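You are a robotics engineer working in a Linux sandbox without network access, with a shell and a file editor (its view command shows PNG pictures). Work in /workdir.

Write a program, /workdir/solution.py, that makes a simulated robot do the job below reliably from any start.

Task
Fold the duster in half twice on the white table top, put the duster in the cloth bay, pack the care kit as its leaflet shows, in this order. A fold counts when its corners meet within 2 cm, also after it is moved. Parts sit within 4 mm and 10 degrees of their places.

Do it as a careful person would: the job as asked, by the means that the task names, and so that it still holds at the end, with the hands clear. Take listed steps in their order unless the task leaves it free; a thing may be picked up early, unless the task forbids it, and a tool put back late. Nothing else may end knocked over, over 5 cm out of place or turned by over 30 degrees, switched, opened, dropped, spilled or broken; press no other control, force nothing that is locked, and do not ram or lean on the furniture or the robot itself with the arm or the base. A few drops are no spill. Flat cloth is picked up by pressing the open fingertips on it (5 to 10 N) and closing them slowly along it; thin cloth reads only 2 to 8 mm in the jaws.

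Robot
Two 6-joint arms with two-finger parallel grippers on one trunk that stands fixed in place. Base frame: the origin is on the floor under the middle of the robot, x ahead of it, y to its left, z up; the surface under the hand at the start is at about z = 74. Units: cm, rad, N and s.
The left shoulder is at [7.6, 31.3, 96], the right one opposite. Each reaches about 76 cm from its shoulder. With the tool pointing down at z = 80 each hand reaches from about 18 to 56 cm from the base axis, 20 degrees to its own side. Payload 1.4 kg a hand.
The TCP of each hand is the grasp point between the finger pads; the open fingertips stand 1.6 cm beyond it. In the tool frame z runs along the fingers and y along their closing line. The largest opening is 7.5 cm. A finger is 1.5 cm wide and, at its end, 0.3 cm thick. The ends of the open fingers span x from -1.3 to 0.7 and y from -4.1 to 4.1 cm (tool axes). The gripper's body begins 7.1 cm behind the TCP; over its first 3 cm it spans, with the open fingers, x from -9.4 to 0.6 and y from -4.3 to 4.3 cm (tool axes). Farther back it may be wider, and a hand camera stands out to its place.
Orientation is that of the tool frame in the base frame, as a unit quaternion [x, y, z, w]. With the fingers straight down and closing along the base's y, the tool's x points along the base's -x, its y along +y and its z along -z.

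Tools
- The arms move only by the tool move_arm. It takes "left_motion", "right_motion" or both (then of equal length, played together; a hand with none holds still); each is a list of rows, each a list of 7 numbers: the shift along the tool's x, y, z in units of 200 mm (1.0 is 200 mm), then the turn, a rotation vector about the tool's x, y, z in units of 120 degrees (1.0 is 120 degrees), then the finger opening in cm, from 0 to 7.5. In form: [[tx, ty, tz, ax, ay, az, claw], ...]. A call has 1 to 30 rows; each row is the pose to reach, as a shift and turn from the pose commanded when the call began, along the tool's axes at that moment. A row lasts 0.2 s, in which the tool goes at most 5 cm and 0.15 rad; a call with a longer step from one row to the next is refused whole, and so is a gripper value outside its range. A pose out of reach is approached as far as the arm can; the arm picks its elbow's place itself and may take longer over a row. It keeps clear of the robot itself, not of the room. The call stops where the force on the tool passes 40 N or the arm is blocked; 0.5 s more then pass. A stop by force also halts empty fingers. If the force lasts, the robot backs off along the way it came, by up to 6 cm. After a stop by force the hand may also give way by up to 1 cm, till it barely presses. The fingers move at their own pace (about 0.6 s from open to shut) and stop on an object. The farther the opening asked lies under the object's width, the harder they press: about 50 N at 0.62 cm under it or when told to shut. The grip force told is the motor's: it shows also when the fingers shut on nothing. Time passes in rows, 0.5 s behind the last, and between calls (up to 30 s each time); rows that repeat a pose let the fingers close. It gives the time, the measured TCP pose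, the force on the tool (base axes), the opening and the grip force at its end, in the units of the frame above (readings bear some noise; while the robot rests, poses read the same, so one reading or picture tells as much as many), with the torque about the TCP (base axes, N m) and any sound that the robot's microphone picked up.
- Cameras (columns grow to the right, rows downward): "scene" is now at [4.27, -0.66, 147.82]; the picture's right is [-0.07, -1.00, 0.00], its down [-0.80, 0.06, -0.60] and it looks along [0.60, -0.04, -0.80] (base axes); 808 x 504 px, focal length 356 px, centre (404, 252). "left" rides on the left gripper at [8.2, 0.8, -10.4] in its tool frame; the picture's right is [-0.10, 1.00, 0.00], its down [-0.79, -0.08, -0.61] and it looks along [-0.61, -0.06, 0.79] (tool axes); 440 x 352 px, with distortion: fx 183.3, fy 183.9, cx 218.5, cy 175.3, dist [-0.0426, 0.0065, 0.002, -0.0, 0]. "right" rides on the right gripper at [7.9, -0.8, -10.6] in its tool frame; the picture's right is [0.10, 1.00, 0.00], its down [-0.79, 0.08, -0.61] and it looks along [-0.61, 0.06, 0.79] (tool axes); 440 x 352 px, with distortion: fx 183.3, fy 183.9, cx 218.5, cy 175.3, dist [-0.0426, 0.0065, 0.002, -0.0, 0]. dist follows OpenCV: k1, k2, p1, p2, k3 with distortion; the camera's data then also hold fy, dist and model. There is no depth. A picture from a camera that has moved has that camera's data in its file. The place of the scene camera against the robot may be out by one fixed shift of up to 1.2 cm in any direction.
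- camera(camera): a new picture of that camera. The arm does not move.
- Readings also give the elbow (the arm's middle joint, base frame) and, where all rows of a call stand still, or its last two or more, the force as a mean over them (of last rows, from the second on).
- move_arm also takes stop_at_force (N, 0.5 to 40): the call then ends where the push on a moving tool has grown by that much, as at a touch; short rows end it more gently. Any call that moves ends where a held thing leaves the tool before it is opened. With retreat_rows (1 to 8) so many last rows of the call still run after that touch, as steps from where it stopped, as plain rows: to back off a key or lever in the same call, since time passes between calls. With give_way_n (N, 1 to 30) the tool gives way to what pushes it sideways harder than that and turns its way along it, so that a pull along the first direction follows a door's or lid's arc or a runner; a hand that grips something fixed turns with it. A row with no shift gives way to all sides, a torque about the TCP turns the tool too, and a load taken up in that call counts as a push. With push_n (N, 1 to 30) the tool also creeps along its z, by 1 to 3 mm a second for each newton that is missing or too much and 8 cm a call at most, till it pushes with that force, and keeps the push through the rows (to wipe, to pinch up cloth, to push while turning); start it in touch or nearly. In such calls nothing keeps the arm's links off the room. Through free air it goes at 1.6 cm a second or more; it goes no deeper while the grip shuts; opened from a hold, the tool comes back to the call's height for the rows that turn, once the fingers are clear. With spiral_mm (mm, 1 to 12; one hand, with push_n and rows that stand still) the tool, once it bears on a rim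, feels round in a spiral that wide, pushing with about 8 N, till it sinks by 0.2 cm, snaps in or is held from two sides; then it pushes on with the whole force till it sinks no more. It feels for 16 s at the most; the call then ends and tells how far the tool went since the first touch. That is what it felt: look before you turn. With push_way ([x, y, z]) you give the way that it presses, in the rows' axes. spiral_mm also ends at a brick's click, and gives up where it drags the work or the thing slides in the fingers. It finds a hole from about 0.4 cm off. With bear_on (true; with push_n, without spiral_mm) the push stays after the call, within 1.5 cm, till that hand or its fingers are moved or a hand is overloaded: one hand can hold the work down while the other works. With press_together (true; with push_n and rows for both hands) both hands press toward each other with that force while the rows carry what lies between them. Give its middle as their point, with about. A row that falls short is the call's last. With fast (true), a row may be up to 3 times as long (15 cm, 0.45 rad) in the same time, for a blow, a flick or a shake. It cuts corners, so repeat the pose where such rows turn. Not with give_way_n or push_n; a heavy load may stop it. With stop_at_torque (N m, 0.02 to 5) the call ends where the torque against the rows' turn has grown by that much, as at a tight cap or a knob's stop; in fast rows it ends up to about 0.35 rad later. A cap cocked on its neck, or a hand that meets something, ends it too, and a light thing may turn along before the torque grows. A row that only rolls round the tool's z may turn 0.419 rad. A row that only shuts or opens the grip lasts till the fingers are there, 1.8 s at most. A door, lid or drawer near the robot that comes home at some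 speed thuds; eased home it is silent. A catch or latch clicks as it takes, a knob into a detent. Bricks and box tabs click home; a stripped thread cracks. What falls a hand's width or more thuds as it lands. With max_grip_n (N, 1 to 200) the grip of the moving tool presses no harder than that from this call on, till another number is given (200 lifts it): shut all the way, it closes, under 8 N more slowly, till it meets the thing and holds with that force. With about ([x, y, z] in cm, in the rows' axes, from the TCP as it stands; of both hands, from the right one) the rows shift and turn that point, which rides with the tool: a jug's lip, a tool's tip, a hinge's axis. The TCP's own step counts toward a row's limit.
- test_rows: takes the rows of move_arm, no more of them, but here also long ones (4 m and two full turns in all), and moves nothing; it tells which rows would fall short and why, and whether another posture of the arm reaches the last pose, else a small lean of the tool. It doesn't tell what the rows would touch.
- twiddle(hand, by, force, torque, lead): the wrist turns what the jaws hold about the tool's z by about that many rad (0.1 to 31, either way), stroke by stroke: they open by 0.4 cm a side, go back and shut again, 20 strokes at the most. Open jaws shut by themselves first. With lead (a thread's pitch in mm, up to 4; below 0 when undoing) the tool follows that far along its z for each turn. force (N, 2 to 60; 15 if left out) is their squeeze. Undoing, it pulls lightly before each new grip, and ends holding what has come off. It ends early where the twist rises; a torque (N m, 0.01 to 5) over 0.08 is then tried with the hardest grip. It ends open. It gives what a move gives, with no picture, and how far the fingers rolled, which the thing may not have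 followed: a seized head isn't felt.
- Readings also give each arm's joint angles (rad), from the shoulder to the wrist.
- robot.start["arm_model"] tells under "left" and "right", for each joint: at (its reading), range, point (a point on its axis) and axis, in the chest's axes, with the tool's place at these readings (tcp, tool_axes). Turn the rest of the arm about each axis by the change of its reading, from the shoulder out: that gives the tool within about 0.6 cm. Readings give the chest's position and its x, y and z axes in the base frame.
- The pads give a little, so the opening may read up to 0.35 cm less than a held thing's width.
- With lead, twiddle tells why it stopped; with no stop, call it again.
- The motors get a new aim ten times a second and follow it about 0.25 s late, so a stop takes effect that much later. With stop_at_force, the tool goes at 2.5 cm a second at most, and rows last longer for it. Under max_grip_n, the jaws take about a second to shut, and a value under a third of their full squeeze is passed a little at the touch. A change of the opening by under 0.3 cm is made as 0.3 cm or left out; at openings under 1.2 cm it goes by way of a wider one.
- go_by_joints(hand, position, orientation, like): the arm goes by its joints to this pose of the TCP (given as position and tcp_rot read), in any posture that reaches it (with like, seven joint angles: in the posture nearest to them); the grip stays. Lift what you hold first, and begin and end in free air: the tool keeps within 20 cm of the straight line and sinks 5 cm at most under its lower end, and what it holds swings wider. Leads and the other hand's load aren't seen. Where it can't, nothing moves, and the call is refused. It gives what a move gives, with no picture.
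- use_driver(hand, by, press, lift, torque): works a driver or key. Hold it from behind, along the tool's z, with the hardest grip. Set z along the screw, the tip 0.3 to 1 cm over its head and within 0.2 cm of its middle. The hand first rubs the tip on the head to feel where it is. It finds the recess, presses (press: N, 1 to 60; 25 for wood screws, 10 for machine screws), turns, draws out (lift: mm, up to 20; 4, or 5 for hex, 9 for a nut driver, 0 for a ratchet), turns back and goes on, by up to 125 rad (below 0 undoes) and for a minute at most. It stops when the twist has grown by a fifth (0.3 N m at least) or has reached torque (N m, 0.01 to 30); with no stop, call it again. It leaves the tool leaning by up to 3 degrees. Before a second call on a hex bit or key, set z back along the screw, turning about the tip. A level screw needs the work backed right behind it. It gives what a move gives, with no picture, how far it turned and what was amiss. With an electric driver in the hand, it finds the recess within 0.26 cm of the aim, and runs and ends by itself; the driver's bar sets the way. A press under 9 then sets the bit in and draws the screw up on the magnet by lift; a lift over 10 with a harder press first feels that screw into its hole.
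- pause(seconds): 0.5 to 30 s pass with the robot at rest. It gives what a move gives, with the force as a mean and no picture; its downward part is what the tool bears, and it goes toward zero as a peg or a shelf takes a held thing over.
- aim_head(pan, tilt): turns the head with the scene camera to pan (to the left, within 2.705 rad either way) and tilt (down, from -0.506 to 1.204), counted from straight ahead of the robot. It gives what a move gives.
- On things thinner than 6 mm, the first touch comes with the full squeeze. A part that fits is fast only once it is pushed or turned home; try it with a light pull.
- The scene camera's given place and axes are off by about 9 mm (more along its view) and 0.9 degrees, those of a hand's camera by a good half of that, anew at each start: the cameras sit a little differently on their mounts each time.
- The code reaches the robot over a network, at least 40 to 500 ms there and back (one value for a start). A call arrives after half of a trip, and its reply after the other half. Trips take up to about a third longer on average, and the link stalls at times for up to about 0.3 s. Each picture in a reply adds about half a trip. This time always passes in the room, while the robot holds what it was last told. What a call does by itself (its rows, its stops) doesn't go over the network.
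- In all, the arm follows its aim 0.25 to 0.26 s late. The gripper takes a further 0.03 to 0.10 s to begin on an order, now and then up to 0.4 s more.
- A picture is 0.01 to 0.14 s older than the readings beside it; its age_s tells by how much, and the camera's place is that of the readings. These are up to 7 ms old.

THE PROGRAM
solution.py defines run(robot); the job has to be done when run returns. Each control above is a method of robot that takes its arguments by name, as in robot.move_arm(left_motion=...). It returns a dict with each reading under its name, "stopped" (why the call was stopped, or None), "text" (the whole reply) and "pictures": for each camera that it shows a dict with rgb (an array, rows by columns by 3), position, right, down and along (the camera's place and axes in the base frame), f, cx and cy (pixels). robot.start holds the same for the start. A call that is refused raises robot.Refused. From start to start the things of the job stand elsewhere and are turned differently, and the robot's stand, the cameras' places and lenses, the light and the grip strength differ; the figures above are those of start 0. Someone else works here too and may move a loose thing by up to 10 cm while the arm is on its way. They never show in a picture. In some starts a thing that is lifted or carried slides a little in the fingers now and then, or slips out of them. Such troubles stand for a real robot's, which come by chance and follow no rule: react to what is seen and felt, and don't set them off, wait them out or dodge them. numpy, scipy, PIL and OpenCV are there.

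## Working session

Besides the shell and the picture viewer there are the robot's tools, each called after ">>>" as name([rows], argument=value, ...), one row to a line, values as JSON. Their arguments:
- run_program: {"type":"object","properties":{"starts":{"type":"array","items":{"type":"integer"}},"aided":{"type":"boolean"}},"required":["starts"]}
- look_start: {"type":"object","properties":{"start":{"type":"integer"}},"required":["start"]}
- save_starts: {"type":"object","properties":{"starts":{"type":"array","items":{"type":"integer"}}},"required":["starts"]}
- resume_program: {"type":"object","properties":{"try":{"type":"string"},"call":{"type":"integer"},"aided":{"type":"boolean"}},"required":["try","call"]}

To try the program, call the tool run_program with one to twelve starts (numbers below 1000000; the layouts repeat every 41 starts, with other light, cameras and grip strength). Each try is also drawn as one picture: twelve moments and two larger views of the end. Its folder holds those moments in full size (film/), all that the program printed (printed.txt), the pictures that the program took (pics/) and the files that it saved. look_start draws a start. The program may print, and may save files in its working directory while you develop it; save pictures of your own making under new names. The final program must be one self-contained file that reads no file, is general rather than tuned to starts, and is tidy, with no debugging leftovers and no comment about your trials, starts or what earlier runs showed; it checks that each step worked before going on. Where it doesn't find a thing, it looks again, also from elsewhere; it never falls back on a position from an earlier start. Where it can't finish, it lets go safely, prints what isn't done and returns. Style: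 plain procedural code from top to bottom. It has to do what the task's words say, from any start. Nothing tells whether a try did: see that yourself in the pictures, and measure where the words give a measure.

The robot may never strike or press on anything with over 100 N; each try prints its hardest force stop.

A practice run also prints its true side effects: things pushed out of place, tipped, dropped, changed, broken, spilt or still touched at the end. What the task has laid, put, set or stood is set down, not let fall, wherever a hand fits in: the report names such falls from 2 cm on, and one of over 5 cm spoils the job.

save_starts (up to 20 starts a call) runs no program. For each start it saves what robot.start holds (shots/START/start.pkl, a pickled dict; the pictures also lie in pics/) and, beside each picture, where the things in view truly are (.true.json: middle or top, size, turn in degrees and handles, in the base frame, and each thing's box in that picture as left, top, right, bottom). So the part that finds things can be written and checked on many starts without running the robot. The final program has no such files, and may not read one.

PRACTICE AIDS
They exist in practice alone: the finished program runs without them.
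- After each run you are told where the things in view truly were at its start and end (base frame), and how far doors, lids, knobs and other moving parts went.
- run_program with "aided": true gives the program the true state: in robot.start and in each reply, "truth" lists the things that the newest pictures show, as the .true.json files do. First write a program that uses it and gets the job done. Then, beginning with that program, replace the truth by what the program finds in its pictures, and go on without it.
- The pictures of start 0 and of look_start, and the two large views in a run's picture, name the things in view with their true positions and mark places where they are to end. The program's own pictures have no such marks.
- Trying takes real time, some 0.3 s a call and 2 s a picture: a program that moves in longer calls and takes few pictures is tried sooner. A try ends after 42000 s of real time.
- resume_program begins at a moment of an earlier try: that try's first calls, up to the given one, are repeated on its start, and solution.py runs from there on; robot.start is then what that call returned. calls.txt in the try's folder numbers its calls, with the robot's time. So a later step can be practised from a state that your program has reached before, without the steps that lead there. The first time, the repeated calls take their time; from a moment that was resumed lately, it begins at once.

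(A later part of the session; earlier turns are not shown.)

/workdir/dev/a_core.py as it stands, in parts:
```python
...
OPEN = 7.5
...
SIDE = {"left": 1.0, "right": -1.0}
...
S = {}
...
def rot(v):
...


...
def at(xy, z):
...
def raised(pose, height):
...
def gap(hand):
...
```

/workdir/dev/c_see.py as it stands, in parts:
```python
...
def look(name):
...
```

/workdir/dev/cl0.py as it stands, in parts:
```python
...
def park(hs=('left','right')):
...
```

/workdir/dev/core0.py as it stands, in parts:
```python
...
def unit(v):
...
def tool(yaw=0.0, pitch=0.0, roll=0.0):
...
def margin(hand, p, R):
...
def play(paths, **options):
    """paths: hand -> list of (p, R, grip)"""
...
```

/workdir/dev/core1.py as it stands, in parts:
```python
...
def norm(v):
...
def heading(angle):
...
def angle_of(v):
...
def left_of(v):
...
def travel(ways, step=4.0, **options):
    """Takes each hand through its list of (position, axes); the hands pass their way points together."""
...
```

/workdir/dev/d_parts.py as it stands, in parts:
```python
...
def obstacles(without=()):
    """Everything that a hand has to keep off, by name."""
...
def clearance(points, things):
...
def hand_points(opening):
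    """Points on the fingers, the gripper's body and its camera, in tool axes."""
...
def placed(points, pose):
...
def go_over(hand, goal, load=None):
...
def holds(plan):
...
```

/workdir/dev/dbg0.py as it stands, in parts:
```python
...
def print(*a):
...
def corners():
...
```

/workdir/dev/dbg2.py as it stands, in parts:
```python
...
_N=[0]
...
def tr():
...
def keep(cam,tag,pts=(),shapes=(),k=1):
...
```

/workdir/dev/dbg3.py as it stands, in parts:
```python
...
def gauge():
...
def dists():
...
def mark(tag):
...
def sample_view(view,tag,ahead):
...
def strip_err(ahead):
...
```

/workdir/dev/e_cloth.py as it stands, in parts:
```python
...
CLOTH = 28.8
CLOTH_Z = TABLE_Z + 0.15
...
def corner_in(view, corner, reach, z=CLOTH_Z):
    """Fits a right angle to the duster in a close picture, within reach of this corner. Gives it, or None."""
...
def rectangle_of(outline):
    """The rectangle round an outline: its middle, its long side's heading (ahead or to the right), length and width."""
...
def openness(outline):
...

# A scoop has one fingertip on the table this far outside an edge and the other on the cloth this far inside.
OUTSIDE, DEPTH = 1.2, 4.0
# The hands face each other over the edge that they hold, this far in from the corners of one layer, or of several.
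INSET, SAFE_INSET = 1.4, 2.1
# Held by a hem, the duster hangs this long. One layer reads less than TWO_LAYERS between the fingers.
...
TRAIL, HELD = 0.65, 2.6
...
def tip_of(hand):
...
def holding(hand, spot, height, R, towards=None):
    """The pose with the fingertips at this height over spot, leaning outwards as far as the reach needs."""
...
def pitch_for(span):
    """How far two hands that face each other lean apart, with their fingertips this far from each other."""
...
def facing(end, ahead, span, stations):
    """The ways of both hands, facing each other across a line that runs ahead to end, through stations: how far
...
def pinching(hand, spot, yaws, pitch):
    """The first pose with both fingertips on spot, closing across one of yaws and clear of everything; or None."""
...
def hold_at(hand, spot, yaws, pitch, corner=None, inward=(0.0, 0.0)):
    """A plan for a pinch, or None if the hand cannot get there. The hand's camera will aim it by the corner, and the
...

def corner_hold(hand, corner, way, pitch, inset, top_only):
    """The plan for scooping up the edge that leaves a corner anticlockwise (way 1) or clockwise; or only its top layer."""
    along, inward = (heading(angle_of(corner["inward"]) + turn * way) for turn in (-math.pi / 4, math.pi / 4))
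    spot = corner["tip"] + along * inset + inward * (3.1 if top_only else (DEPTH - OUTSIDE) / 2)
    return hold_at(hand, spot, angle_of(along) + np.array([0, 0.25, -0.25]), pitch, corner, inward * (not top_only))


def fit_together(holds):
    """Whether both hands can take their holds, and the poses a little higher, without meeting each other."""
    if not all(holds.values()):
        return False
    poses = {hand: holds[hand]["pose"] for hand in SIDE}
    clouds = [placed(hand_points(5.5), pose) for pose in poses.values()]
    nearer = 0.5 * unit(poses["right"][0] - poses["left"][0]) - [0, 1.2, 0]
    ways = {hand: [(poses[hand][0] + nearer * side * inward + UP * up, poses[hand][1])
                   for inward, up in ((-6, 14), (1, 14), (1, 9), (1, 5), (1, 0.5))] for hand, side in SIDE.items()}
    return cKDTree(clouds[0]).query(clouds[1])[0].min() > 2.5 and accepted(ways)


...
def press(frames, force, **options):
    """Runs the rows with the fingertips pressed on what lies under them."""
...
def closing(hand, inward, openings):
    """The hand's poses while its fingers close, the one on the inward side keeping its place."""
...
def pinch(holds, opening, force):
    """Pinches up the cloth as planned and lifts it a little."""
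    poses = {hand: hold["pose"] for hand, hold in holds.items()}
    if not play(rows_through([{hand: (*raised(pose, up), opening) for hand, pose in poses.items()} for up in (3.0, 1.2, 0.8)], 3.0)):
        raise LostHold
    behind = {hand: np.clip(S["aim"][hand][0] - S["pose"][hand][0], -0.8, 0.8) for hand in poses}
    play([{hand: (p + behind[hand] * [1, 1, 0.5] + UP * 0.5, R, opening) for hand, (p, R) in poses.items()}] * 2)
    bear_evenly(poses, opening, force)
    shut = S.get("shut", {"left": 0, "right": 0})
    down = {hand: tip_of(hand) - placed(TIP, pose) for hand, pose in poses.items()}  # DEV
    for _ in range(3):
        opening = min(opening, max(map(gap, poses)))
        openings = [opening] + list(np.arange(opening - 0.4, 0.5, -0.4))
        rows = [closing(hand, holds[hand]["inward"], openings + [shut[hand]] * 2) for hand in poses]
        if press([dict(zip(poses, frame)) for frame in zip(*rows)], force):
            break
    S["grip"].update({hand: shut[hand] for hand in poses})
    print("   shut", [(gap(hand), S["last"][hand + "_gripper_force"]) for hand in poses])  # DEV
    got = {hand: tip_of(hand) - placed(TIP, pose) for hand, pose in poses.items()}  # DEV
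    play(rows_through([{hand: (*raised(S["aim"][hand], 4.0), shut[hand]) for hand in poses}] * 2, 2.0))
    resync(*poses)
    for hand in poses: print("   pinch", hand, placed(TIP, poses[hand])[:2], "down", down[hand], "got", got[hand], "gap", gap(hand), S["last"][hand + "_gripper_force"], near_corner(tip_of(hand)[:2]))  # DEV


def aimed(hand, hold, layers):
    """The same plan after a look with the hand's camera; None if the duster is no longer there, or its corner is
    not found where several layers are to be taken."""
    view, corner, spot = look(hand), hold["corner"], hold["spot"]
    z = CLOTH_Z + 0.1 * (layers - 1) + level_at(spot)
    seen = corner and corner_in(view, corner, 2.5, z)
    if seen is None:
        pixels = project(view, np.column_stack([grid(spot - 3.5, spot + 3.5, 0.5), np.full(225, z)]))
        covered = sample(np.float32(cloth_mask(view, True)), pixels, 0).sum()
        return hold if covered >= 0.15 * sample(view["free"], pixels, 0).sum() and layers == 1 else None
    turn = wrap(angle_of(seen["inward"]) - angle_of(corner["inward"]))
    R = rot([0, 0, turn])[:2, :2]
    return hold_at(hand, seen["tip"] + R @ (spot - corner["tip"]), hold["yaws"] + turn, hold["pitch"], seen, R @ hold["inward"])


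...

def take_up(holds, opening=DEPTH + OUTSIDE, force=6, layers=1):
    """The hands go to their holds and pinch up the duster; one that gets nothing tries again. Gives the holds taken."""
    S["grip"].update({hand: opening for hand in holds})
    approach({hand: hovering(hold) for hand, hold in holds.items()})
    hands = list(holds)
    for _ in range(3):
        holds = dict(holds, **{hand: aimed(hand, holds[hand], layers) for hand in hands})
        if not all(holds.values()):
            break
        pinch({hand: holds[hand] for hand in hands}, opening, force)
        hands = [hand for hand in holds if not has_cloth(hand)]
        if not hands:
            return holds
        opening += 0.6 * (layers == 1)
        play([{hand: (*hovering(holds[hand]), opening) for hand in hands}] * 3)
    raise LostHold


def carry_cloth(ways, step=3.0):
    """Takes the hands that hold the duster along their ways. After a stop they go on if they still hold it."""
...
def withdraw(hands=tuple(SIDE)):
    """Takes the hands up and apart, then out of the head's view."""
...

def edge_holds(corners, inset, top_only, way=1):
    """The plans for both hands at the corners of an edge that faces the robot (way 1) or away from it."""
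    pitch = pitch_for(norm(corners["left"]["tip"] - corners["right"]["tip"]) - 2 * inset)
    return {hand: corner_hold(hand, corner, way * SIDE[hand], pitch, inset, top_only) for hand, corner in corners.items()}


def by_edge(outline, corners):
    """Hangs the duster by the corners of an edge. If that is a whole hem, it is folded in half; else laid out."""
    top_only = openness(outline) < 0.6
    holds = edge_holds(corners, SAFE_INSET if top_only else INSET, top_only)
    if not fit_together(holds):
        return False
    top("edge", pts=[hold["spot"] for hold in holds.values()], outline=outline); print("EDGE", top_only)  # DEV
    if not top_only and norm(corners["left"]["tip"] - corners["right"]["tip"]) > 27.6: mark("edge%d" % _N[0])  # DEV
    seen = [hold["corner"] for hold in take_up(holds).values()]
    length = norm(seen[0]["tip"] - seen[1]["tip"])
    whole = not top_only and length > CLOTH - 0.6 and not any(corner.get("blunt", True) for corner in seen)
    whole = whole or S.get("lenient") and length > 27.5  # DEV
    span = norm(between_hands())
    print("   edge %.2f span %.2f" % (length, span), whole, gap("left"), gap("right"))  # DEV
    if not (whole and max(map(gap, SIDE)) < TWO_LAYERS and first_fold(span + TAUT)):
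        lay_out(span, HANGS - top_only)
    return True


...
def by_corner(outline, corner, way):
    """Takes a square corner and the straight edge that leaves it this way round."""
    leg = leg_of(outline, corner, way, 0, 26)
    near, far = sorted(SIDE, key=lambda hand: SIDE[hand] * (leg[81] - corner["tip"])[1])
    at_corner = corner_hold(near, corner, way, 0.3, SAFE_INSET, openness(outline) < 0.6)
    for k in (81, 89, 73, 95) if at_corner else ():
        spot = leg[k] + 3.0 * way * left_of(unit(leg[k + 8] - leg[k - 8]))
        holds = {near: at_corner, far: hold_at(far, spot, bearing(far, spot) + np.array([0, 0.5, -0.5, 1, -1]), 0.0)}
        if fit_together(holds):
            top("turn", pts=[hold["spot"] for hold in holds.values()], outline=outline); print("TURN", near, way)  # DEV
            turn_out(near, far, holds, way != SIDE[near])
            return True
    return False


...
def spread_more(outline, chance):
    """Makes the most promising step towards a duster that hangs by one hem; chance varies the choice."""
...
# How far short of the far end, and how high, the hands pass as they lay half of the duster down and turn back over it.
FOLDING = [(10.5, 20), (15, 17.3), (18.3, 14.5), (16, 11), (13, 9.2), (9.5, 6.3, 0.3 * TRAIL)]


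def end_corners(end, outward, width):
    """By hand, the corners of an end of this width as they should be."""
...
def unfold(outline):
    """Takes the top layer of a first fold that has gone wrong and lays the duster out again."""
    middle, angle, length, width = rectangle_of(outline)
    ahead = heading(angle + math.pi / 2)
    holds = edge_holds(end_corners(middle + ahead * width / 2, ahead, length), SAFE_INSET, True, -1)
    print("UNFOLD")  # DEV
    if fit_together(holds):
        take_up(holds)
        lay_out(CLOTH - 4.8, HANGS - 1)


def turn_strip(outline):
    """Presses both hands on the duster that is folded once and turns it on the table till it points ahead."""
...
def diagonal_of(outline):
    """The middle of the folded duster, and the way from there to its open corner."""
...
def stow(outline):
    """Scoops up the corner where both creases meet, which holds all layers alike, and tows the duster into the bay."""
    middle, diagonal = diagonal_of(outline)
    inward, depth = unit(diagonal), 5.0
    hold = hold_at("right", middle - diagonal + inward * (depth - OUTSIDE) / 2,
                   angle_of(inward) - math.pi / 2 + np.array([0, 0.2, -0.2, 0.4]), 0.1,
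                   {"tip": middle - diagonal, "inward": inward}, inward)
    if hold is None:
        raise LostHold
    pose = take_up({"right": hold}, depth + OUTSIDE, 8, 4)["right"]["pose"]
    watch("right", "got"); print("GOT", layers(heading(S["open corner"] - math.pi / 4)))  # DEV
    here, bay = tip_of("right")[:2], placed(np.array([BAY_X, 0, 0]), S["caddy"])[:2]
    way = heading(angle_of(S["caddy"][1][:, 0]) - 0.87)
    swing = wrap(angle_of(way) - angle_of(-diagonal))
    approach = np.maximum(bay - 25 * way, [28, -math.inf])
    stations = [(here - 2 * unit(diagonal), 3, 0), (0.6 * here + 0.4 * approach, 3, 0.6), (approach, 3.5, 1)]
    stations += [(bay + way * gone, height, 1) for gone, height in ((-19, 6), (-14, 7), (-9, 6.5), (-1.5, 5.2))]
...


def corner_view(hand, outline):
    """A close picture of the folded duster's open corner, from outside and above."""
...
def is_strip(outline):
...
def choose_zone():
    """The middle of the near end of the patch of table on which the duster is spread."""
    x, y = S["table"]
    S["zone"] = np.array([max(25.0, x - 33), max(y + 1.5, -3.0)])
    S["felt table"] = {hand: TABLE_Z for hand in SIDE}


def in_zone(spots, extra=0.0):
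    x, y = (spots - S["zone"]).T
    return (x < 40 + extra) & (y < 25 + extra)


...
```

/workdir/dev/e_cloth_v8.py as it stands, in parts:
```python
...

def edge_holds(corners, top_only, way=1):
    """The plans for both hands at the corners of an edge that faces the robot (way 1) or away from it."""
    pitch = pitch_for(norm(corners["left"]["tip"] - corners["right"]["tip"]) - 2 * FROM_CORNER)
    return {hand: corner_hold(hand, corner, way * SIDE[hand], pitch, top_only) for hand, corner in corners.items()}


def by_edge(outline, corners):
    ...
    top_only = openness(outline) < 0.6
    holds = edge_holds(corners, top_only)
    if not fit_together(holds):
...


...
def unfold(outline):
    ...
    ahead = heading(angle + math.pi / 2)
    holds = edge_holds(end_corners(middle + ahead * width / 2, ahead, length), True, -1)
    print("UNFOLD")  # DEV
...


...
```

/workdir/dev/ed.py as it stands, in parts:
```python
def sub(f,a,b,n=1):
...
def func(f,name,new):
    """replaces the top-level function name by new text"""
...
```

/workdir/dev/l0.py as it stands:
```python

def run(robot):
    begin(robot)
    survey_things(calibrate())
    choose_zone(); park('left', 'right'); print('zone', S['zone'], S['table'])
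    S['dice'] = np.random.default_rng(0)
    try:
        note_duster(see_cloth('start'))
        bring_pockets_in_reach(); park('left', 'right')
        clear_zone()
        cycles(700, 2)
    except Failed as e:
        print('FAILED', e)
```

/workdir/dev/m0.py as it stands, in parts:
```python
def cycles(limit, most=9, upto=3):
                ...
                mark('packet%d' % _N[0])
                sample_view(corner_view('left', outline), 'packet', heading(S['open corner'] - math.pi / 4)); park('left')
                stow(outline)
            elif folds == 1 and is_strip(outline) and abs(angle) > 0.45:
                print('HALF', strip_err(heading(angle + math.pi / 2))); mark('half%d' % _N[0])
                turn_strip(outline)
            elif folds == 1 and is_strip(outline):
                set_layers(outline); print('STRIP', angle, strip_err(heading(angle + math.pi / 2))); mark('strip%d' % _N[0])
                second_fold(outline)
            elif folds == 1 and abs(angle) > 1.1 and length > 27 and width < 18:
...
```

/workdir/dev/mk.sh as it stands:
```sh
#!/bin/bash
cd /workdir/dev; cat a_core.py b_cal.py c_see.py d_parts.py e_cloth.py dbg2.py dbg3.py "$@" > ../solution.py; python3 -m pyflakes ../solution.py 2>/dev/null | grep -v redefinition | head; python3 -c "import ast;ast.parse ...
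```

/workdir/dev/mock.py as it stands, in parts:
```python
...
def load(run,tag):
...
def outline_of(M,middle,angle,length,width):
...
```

View /tmp/m.png

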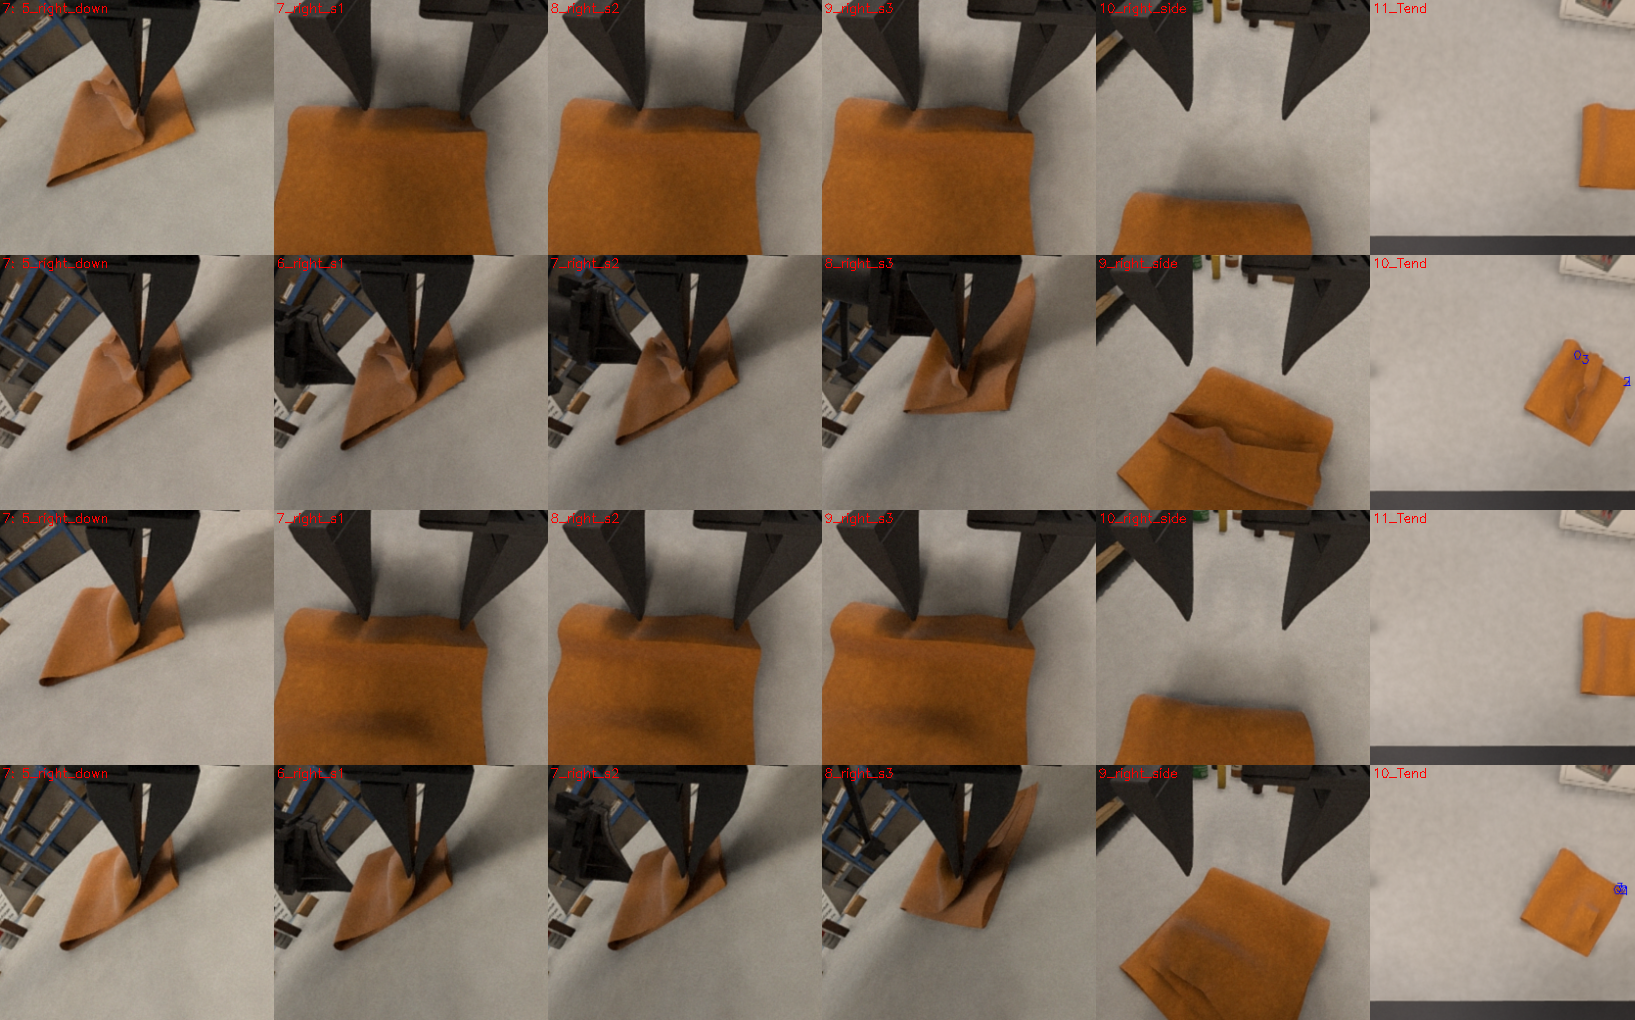

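```bash
cd /workdir/dev; cat mock.py t10.py | head -80; cat > t12.py <<'EOF'
exec(open('mock.py').read())
EOF
cat c_see.py | sed -n 1,304p | grep -n "^def " ; sed -n '/^def begin/,/^def /p' b_cal.py
```

```text
"""Ideal arms without cloth, to run code paths offline. usage: from mock import *; M=load(run,tag)"""
import os,pickle,glob,importlib.util,numpy as np,math,sys
from scipy.spatial.transform import Rotation
def load(run,tag):
    os.makedirs('/tmp/mock',exist_ok=True); os.chdir('/tmp/mock')
    spec=importlib.util.spec_from_file_location('sol','/workdir/solution.py'); M=importlib.util.module_from_spec(spec); spec.loader.exec_module(M)
    import builtins; M.print=builtins.print
    S=M.S; S.update(pickle.load(open(f'/workdir/runs/{run}/state_{tag}.pkl','rb')))
    class Robot:
        class Refused(Exception): pass
        def __init__(s): s.pose=dict(S['sent']); s.gap={h:7.5 for h in M.SIDE}; s.t=0; s.low=9
        def reply(s,text=''):
            r={'time':s.t,'stopped':None,'text':text}
            for h,(p,R) in s.pose.items():
                r.update({h+'_position':p,h+'_tcp_rot':Rotation.from_matrix(R).as_quat(),h+'_finger_gap':max(s.gap[h],0.2),h+'_ft_force':[0,0,7.],h+'_wrist_torque':[0,0,0.],h+'_gripper_force':0})
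            return r
        def move_arm(s,**k):
            for h in M.SIDE:
                rows=k.get(h+'_motion')
                if not rows: continue
                assert len(rows)<=30
                p0=s.pose[h]; last=p0
                for i,r in enumerate(rows):
                    p=M.chain(p0,(np.array(r[:3])*20,M.rot(np.array(r[3:6])*math.radians(120))))
                    assert M.norm(p[0]-last[0])<=5 and M.norm(M.rotvec(last[1].T@p[1]))<=0.15,(h,i,M.norm(p[0]-last[0]),M.norm(M.rotvec(last[1].T@p[1])))
                    q=M.joints_for(h,*p); m=np.minimum(q-M.LOW,M.HIGH-q)
                    if m.min()<0: print('LIMIT',h,p[0].round(1),m.round(2),[f.name for f in __import__('traceback').extract_stack()][-6:-2])
                    last=p
                s.pose[h]=last; s.gap[h]=rows[-1][6]; n=len(rows)
            s.t+=0.2*n+0.8
            return s.reply()
        def test_rows(s,**k): return s.reply()
        def pause(s,seconds): return s.reply()
    S['robot']=Robot(); M.note(S['robot'].reply())
    V={h:pickle.load(open(glob.glob(f'/workdir/runs/081_start19/v*_one{h}.pkl')[0],'rb'))['view'] for h in M.SIDE}
    def picture(name):
        if name=='scene': return dict(V['left'],name='scene')
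        return dict(V[name],pose=M.chain(S['pose'][name],S['fix'][name]['mount']),tool=S['pose'][name],gap=M.gap(name))
    M.picture=picture
    M.corner_in=lambda view,corner,reach,z=0:dict(corner,blunt=False)
    return M
def outline_of(M,middle,angle,length,width):
    c=np.array([[1,1],[-1,1],[-1,-1],[1,-1],[1,1]])*[length/2,width/2]@M.rot([0,0,angle])[:2,:2].T+middle
    return np.vstack([np.linspace(a,b,round(M.norm(b-a)/0.25),endpoint=False) for a,b in zip(c,c[1:])])
from mock import *
for table in ([51,-12],[66,3],[46,-17]):
    M=load('081_start19','edge12'); S=M.S; S['last step']=''
    S['caddy']=(S['caddy'][0]+M.at(np.array(table)-S['table'],0),S['caddy'][1]); S['table']=np.array(table,float); S['parts']={}; M.choose_zone()
    M.left_behind0=M.left_behind; M.left_behind=lambda *a: M.left_behind0(*a) and False
    M.print=lambda *a:None
    print('table',table)
    o=outline_of(M,S['zone']+[17,0],0,29,29); M.spread_more(o,0); print('fold1',S['folds'],S['robot'].t); M.withdraw()
    M.turn_strip(outline_of(M,np.array([max(42.5,S['zone'][0]+14.5)-7,S['zone'][1]]),1.57,29,14.5)); print('turn',S['robot'].t); M.withdraw()
    M.second_fold(outline_of(M,S['zone']+[17,-1],0,29,14.5)); print('fold2',S['robot'].t); M.withdraw()
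    M.stow(outline_of(M,np.array([max(43,S['table'][0]-18)-7,S['zone'][1]]),0,14.6,14.5)); print('stow',S['robot'].t); M.withdraw()
18:def shape_of(size, is_round, edges, skin):
24:def box_shape(size, colour):
37:def round_shape(sections):
74:def level_edges(x, y, half_x, half_y, z, spacing, sides=(0, 1, 2, 3)):
86:def caddy_shape():
109:def finger_points(opening, side):
116:def studied(cam):
144:def look(name):
148:def likeness(view, colour):
156:def edges_seen(shape, view, places, R):
168:def support(shape, views, places, R, shaded=False):
189:def nearest_edges(view, pixels, normals, reach):
202:def fit_pose(shape, views, pose, spread, reaches=(5, 3, 2, 1.5)):
224:def grid(low, high, step):
228:def best_pose(shape, views, spots, z, turns, shaded=False):
241:def upper_part(shape, low):
246:def stances(name, fallen):
258:def colour_votes(colour, views, spots, heights):
276:def find_part(name, views, spots, level, fallen):
292:def find_caddy(views):
def begin(robot):
    S.clear()
    S.update(robot=robot, read={}, pose={}, sent={}, aim={}, grip={hand: OPEN for hand in SIDE},
             fix={hand: arm_fix(hand, np.zeros(15), np.zeros(2)) for hand in SIDE})
    S["own gripper"] = {}
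    note(robot.start)
    resync("left", "right")
```

```bash
cd /workdir/dev; cat > t12.py <<'EOF'
from mock import *
M=load('082_start7','half34'); S=M.S
for yaw in (0,-0.2,0.15):
  for x in (28,30,32,34,37):
    out=[]
    for pitch in (0,0.15,0.3,0.45,0.6):
        R=M.tool(yaw,pitch)
        ys=[y for y in np.arange(0,-30,-0.5) if min(M.margin('left',M.at((x,y),74+up)-R@M.TIP,R) for up in (0,5))>0.08]
        out.append(min(ys) if ys else None)
    print(yaw,x,out)
# lay-down reach
for x in (28,30,34):
    print(x,[(y,[round(M.margin('left',*M.holding('left',np.array([x,y]),1.2,M.rot([-t,0,0])@M.tool(0,p))),2) for t,p in ((0.55,0.15),(0.8,0.15),(0.55,0.4))]) for y in (12,16,20)])
EOF
python3 t12.py; cd /workdir; python3 - <<'EOF'
import json,glob
T={}
for n in range(31):
    f=glob.glob(f'shots/{n}/pics/*scene.true.json')[0]; t=json.load(open(f)); t=t if isinstance(t,list) else t.get('things',t)
    tab=[x for x in t if x['name']=='white table top'][0]; T[n]=(tab.get('top') or tab.get('centre'))[:2]
print(T)
EOF
```

```text
0 28 [np.float64(-14.0), np.float64(-16.0), np.float64(-18.0), np.float64(-19.5), np.float64(-20.5)]
0 30 [np.float64(-13.0), np.float64(-15.0), np.float64(-17.0), np.float64(-19.0), np.float64(-20.0)]
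0 32 [np.float64(-11.5), np.float64(-14.0), np.float64(-16.0), np.float64(-18.0), np.float64(-19.5)]
0 34 [np.float64(-10.0), np.float64(-12.5), np.float64(-15.0), np.float64(-17.0), np.float64(-19.0)]
0 37 [np.float64(-7.5), np.float64(-10.5), np.float64(-13.5), np.float64(-16.0), np.float64(-18.0)]
-0.2 28 [np.float64(-13.5), np.float64(-16.0), np.float64(-18.5), np.float64(-21.0), np.float64(-23.0)]
-0.2 30 [np.float64(-12.0), np.float64(-15.0), np.float64(-17.5), np.float64(-20.0), np.float64(-22.5)]
-0.2 32 [np.float64(-10.5), np.float64(-14.0), np.float64(-17.0), np.float64(-19.5), np.float64(-22.0)]
-0.2 34 [np.float64(-9.0), np.float64(-12.5), np.float64(-16.0), np.float64(-18.5), np.float64(-21.0)]
-0.2 37 [np.float64(-6.5), np.float64(-10.5), np.float64(-14.0), np.float64(-17.0), np.float64(-20.0)]
0.15 28 [np.float64(-15.0), np.float64(-16.0), np.float64(-17.5), np.float64(-18.5), np.float64(-19.0)]
0.15 30 [np.float64(-13.5), np.float64(-15.0), np.float64(-16.5), np.float64(-17.5), np.float64(-18.5)]
0.15 32 [np.float64(-12.0), np.float64(-14.0), np.float64(-15.5), np.float64(-17.0), np.float64(-18.0)]
0.15 34 [np.float64(-10.5), np.float64(-13.0), np.float64(-14.5), np.float64(-16.0), np.float64(-17.5)]
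0.15 37 [np.float64(-8.0), np.float64(-10.5), np.float64(-13.0), np.float64(-14.5), np.float64(-16.0)]
28 [(12, [0.5, 0.44, 0.25]), (16, [0.48, 0.47, 0.21]), (20, [0.49, 0.53, 0.21])]
30 [(12, [0.58, 0.53, 0.32]), (16, [0.56, 0.55, 0.29]), (20, [0.57, 0.61, 0.29])]
34 [(12, [0.76, 0.71, 0.48]), (16, [0.74, 0.73, 0.46]), (20, [0.75, 0.71, 0.46])]Traceback (most recent call last):
  File "<stdin>", line 5, in <module>
IndexError: list index out of range
```

```bash
cd /workdir/dev; cp e_cloth.py e_cloth_v10.py; cat ed.py; python3 - <<'EOF'
from ed import *
f='e_cloth.py'
sub(f,'''# A scoop has one fingertip on the table this far outside an edge and the other on the cloth this far inside.
OUTSIDE, DEPTH = 1.2, 4.0
# The hands face each other over the edge that they hold, this far in from the corners of one layer, or of several.
INSET, SAFE_INSET = 1.4, 2.1''','''# A scoop has one fingertip on the table this far outside an edge, and the other on the cloth this far inside it:
# deep to take the edge doubled, or shallow to take it flat.
OUTSIDE, DEEP, SHALLOW = 1.2, 4.0, 2.4
# The hands face each other over the edge that they hold, this far in from its corners.
INSET = 2.4''')
func(f,'corner_hold','''def corner_hold(hand, corner, way, pitch, inset, inside):
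    """The plan for pinching the edge that leaves a corner anticlockwise (way 1) or clockwise: inset along that edge,
    and with the fingers' middle this far inside it."""
    along, inward = (heading(angle_of(corner["inward"]) + turn * way) for turn in (-math.pi / 4, math.pi / 4))
    spot = corner["tip"] + along * inset + inward * inside
    return hold_at(hand, spot, angle_of(along) + np.array([0, 0.25, -0.25]), pitch, corner)
''')
func(f,'hold_at','''def hold_at(hand, spot, yaws, pitch, corner=None):
    """A plan for a pinch, or None if the hand cannot get there. The hand's camera will aim it by the corner."""
    pose = pinching(hand, spot, yaws, pitch)
    return pose and {"pose": pose, "spot": spot, "yaws": np.array(yaws), "pitch": pitch, "corner": corner}
''')
func(f,'closing','')
sub(f,'''    shut = S.get("shut", {"left": 0, "right": 0})
''','')
sub(f,'''        openings = [opening] + list(np.arange(opening - 0.4, 0.5, -0.4))
        rows = [closing(hand, holds[hand]["inward"], openings + [shut[hand]] * 2) for hand in poses]
        if press([dict(zip(poses, frame)) for frame in zip(*rows)], force):
            break
    S["grip"].update({hand: shut[hand] for hand in poses})
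''','''        openings = [opening, *np.arange(opening - 0.4, 0.5, -0.4), 0.0, 0.0]
        if press([{hand: (*raised(S["aim"][hand], -0.04 * (k + 1)), now) for hand in poses}
                  for k, now in enumerate(openings)], force):
            break
    S["grip"].update({hand: 0.0 for hand in poses})
''')
sub(f,'4.0), shut[hand]) for hand in poses}]','4.0), 0.0) for hand in poses}]')
sub(f,''', hold["pitch"], seen, R @ hold["inward"])''',''', hold["pitch"], seen)''')
sub(f,'opening=DEPTH + OUTSIDE','opening=DEEP + OUTSIDE')
func(f,'edge_holds','''def edge_holds(corners, top_only, way=1):
    """The plans for both hands at the corners of an edge that faces the robot (way 1) or away from it."""
    pitch = pitch_for(norm(corners["left"]["tip"] - corners["right"]["tip"]) - 2 * INSET)
    return {hand: corner_hold(hand, corner, way * SIDE[hand], pitch, INSET, inside_for(top_only))
            for hand, corner in corners.items()}
''')
sub(f,'def fit_together(','''def inside_for(top_only):
    """How far inside an edge the fingers close: both on the cloth they take its top layer, else they scoop it up."""
    return 3.1 if top_only else (DEEP - OUTSIDE) / 2


def fit_together(''')
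sub(f,'edge_holds(corners, SAFE_INSET if top_only else INSET, top_only)','edge_holds(corners, top_only)')
sub(f,'0.3, SAFE_INSET, openness(outline) < 0.6)','0.3, INSET, inside_for(openness(outline) < 0.6))')
sub(f,'ahead, length), SAFE_INSET, True, -1)','ahead, length), True, -1)')
for name in ('rub','smooth','turn_strip','left_behind'): func(f,name,'')
func(f,'second_fold','''def rolling(end, along, stations):
    """The left hand's way that rolls the strip up along its crease to end, through stations: how far short of that
    end, how high, and how much the fingers trail."""
    across = -left_of(along)
    return [holding("left", end - short * along + (CREASE_INSET + 0.2) * across, height,
                    rot(at(-across * trail, 0)) @ tool(angle_of(across), 0.15), across) for short, height, trail in stations]


def second_fold(outline):
    """Folds the strip into a square. The left hand takes its right end at the crease, where both layers hang together,
    and rolls it over in a low arc, so that the loose corners trail and only fall at the end."""
    middle, angle, length, width = rectangle_of(outline)
    along = heading(angle) * np.sign(math.sin(angle))
    corner = {"tip": middle - along * length / 2 + left_of(along) * width / 2, "inward": unit(along - left_of(along))}
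    hold = corner_hold("left", corner, 1, 0.15, CREASE_INSET, (SHALLOW - OUTSIDE) / 2)
    if hold is None:
        raise LostHold
    corner = take_up({"left": hold}, SHALLOW + OUTSIDE, layers=2)["left"]["corner"]
    samples2("got", middle + left_of(along) * width / 2, along)  # DEV
    end = corner["tip"] + along * CLOTH
    carry_cloth({"left": rolling(end, along, ROLLING)}, 1.2)
    samples2("arc")  # DEV
    far = corner_in(look("left"), {"tip": end, "inward": unit(-along - left_of(along))}, 3.5, CLOTH_Z + 0.3)
    end = far["tip"] if far else end
    things = obstacles(("duster",))
    trail = next((trail for trail in (0.65, 0.55, 0.45)
                  if clearance(placed(hand_points(5), rolling(end, along, [(-1, 1, trail)])[0]), things) > 0.5), 0.3)
    carry_cloth({"left": rolling(end, along, [(2.4, 2.6, 0.3), (0.3, 1.1, trail), (0.3, 1.1, trail)])}, 1.2)
    samples2("down"); print("   trail", trail, "tip-end", (tip_of("left")[:2] - end) @ np.array([along, -left_of(along)]).T)  # DEV
    p, R = S["aim"]["left"]
    play([{"left": (p + at(along * 0.2, 0.25) * opening, R, opening)} for opening in (0.7, 1.4, 2.2, 3.0, 4.0, 5.0, 5.0)])
    travel({"left": [raised(S["aim"]["left"], 4.0)]}, 2.0)
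    S["folds"], S["open corner"] = 2, angle_of(along) - math.pi / 4
    samples2("released")  # DEV
''')
sub(f,'''(9.5, 6.3, 0.3 * TRAIL)]
''','''(9.5, 6.3, 0.3 * TRAIL)]
# The same for the hand that rolls one end of the strip over to the other, holding it this far from the crease.
ROLLING, CREASE_INSET = [(23.4, 4.7, 0), (17.4, 6.2, 0), (11.4, 6.2, 0), (6.4, 4.7, 0.1)], 1.7
''')
sub(f,'''                   {"tip": middle - diagonal, "inward": inward}, inward)''','''                   {"tip": middle - diagonal, "inward": inward})''')
sub(f,'max(y + 1.5, -3.0)','max(y + 1.5, -2.5)')
sub(f,'(y < 25 + extra)','(y < 26 + extra)')
EOF
cat > dbg4.py <<'EOF'

def uvz(p):
    O, U = S['frame']
    q = np.atleast_2d(p) - at(O, 74)
    return np.stack([q[:, :2] @ U, q[:, :2] @ -left_of(U), q[:, 2]], 1).round(1).tolist()

def state(tag):
    if not tr(): return
    C = np.array(tr()[0])[S['layers']] + at(gauge(), 0)
    print(tag, uvz(C), 'L', uvz(tip_of('left')), gap('left'), 'max', max(dists()))

def set_layers(U):
    C = np.array(tr()[0]); o = np.argsort(C[:, :2] @ U); far, near = list(o[2:]), list(o[:2])
    mate = {f: next((n for n in near if (n - f) % 2), near[0]) for f in far}
    far.sort(key=lambda f: C[f, 2] + C[mate[f], 2])
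    S['layers'] = [far[0], far[1], mate[far[1]], mate[far[0]]]

def samples2(tag, O=None, U=None):
    keep(look('left'), 'f2' + tag)
    if O is not None:
        S['frame'] = (O, U); set_layers(U)
    state(tag.upper())
    O, U = S['frame']; V = -left_of(U)
    if tag == 'released' and tr() and max(dists()) > 5 and np.array(tr()[0])[S['layers'][3], 2] > 75.2:
        R = tool(angle_of(-U), -0.15)
        S['grip']['left'] = OPEN
        travel({'left': [holding('left', O + u * U + 8.5 * V, z, R) for u, z in ((12, 7), (-1, 7), (-1, 2.8))]}, 3)
        travel({'left': [holding('left', O + u * U + 8.5 * V, z, R) for u, z in ((3, 2.2), (9, 2.0))]}, 1.0)
        keep(look('left'), 'f2sweep'); state('SWEEP')
        travel({'left': [holding('left', O + u * U + 8.5 * V, z, R) for u, z in ((15, 2.0), (16, 5))]}, 1.0)
        keep(look('left'), 'f2swept'); state('SWEPT')

def packet_views(outline):
    middle, diagonal = diagonal_of(outline)
    U = heading(S['open corner'] + math.pi / 4); V = -left_of(U); S['far'] = (middle, diagonal, outline)
    S['grip']['left'] = OPEN
    for k, (tag, u, v, z, yaw, pitch) in enumerate((('pktop', 3, 0, 6.5, 0, 0.15), ('pklow', 3.5, 1, 2.8, 0, 0.45), ('pkcorner', 5.4, 5.4, 3, -0.785, 0.15))):
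        pose = holding('left', middle + u * U + v * V, z, tool(angle_of(-U) + yaw, pitch))
        if clearance(placed(hand_points(OPEN), pose), obstacles(('duster',))) > 0.5:
            travel({'left': [pose]}) if k else go_over('left', pose)
            sample_view(look('left'), tag, U)
    withdraw(['left'])

def samples1(end, ahead):
    S.pop('layers', None); S['ahead'] = ahead; S['far'] = (end, ahead)
    S['grip'].update(left=OPEN, right=OPEN)
    travel(facing(end, ahead, 25, [(2, 4.0)] * 2))
    for hand in SIDE: sample_view(look(hand), 'one' + hand, ahead)
    print('FOLDED', strip_err(ahead))
EOF
python3 - <<'EOF'
from ed import *
f='m0.py'
sub(f,'''                sample_view(corner_view('left', outline), 'packet', heading(S['open corner'] - math.pi / 4)); park('left')
''','''                packet_views(outline)
''')
sub(f,'''            elif folds == 1 and is_strip(outline) and abs(angle) > 0.45:
                print('HALF', strip_err(heading(angle + math.pi / 2))); mark('half%d' % _N[0])
                turn_strip(outline)
            elif folds == 1 and is_strip(outline):
                set_layers(outline); print('STRIP', angle, strip_err(heading(angle + math.pi / 2))); mark('strip%d' % _N[0])
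''','''            elif folds == 1 and is_strip(outline):
                print('HALF', strip_err(heading(angle + math.pi / 2))); mark('half%d' % _N[0])
''')
EOF
sed -i 's/dbg2.py dbg3.py/dbg2.py dbg3.py dbg4.py/' mk.sh; ./mk.sh m0.py l0.py
cat > t10.py <<'EOF'
from mock import *
for table in ([51,-12],[66,3],[46,-17],[66,-17]):
    M=load('081_start19','edge12'); S=M.S; S['last step']=''
    S['caddy']=(S['caddy'][0]+M.at(np.array(table)-S['table'],0),S['caddy'][1]); S['table']=np.array(table,float); S['parts']={}; M.choose_zone()
    M.print=lambda *a:None
    print('table',table)
    o=outline_of(M,S['zone']+[17,0],0,29,29); M.spread_more(o,0); print('fold1',S['folds'],S['robot'].t); M.withdraw()
    c=np.array([max(42.5,S['zone'][0]+14.5)-7,S['zone'][1]])
    M.second_fold(outline_of(M,c,1.57,29,14.5)); print('fold2',S['robot'].t); M.withdraw()
    o=outline_of(M,c+[0,7.2],0,14.6,14.5); M.packet_views(o)
    M.stow(o); print('stow',S['robot'].t); M.withdraw()
EOF
python3 t10.py; cat s2.py
```

```text
def sub(f,a,b,n=1):
    s=open('/workdir/dev/'+f).read(); assert s.count(a)>=1,(f,a); open('/workdir/dev/'+f,'w').write(s.replace(a,b) if n==0 else s.replace(a,b,n))
def func(f,name,new):
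    """replaces the top-level function name by new text"""
    import re
    s=open('/workdir/dev/'+f).read(); i=s.index('def '+name+'(')
    m=re.search(r'\n\n\n(?=\S)',s[i:]); j=i+m.start() if m else len(s)
    open('/workdir/dev/'+f,'w').write(s[:i]+new.strip('\n')+s[j:] if new.strip() else s[:i]+s[j+3:])
table [51, -12]
fold1 1 36.8
fold2 69.4
stow 125.40000000000005
table [66, 3]
fold1 1 36.2
fold2 68.2
stow 123.20000000000003
table [46, -17]
fold1 1 36.8
fold2 69.4
stow 125.60000000000005
table [66, -17]
fold1 1 36.2
fold2 69.2
stow 125.60000000000005
"""s2.py run_glob: compact story of each start"""
import sys,glob,re
for d in sorted(glob.glob('/workdir/runs/'+sys.argv[1])):
    L=open(d+'/log.txt').read().split('\n'); out=d.split('start')[-1]+':'
    for l in L:
        m=re.search(r'top (\d+) loop .*?\]\], ([\d.]+), ([\d.]+)\) area (\d+) \[(.*)\]',l)
        if m: out+=' %s=%d'%(m[1],float(m[2])*100); D=sorted(map(float,m[5].split(',')))
        m=re.search(r' (TURN|ENDS|TRAIL|EDGE|FLAT|LOST|REJECTED|FAILED|UNFOLD|FAR)',l)
        if m: out+={'TURN':' U','ENDS':' N','TRAIL':' T','EDGE':' E','FLAT':' F','UNFOLD':' unf','FAR':' f','LOST':' lost','REJECTED':' rej(%.1f %.1f %.1f)'%(D[0],D[1],D[-1]),'FAILED':' FAILED'}[m[1]]
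        if ' FOLDED' in l: out+=' FOLDED'+l.split('FOLDED')[1]
        if ' IRONED right' in l: out+=' IRON'+l.split('right')[1].split('moved')[0]
        if ' SCOOP' in l: out+=' SCOOP(%s %s)'%tuple(l.split('SCOOP')[1].split()[:2])
        if ' RELEASED' in l: out+=' REL'+l.split('max')[-1]
        if ' STRIP' in l: out+=' STRIP(%.1f %.1f)'%(D[0],D[1])
        if ' PACKET' in l: out+=' PACKET(%.1f)'%D[-1]
        if ' BAY' in l: out+=' BAY(%.1f)'%D[-1]
        if 'PLAY' in l and not out.endswith('!'): out+=' '+('slip' if 'left the tool' in l else 'arm' if 'other arm' in l else 'body' if 'body' in l else '?')+'!'
    print(out)
```

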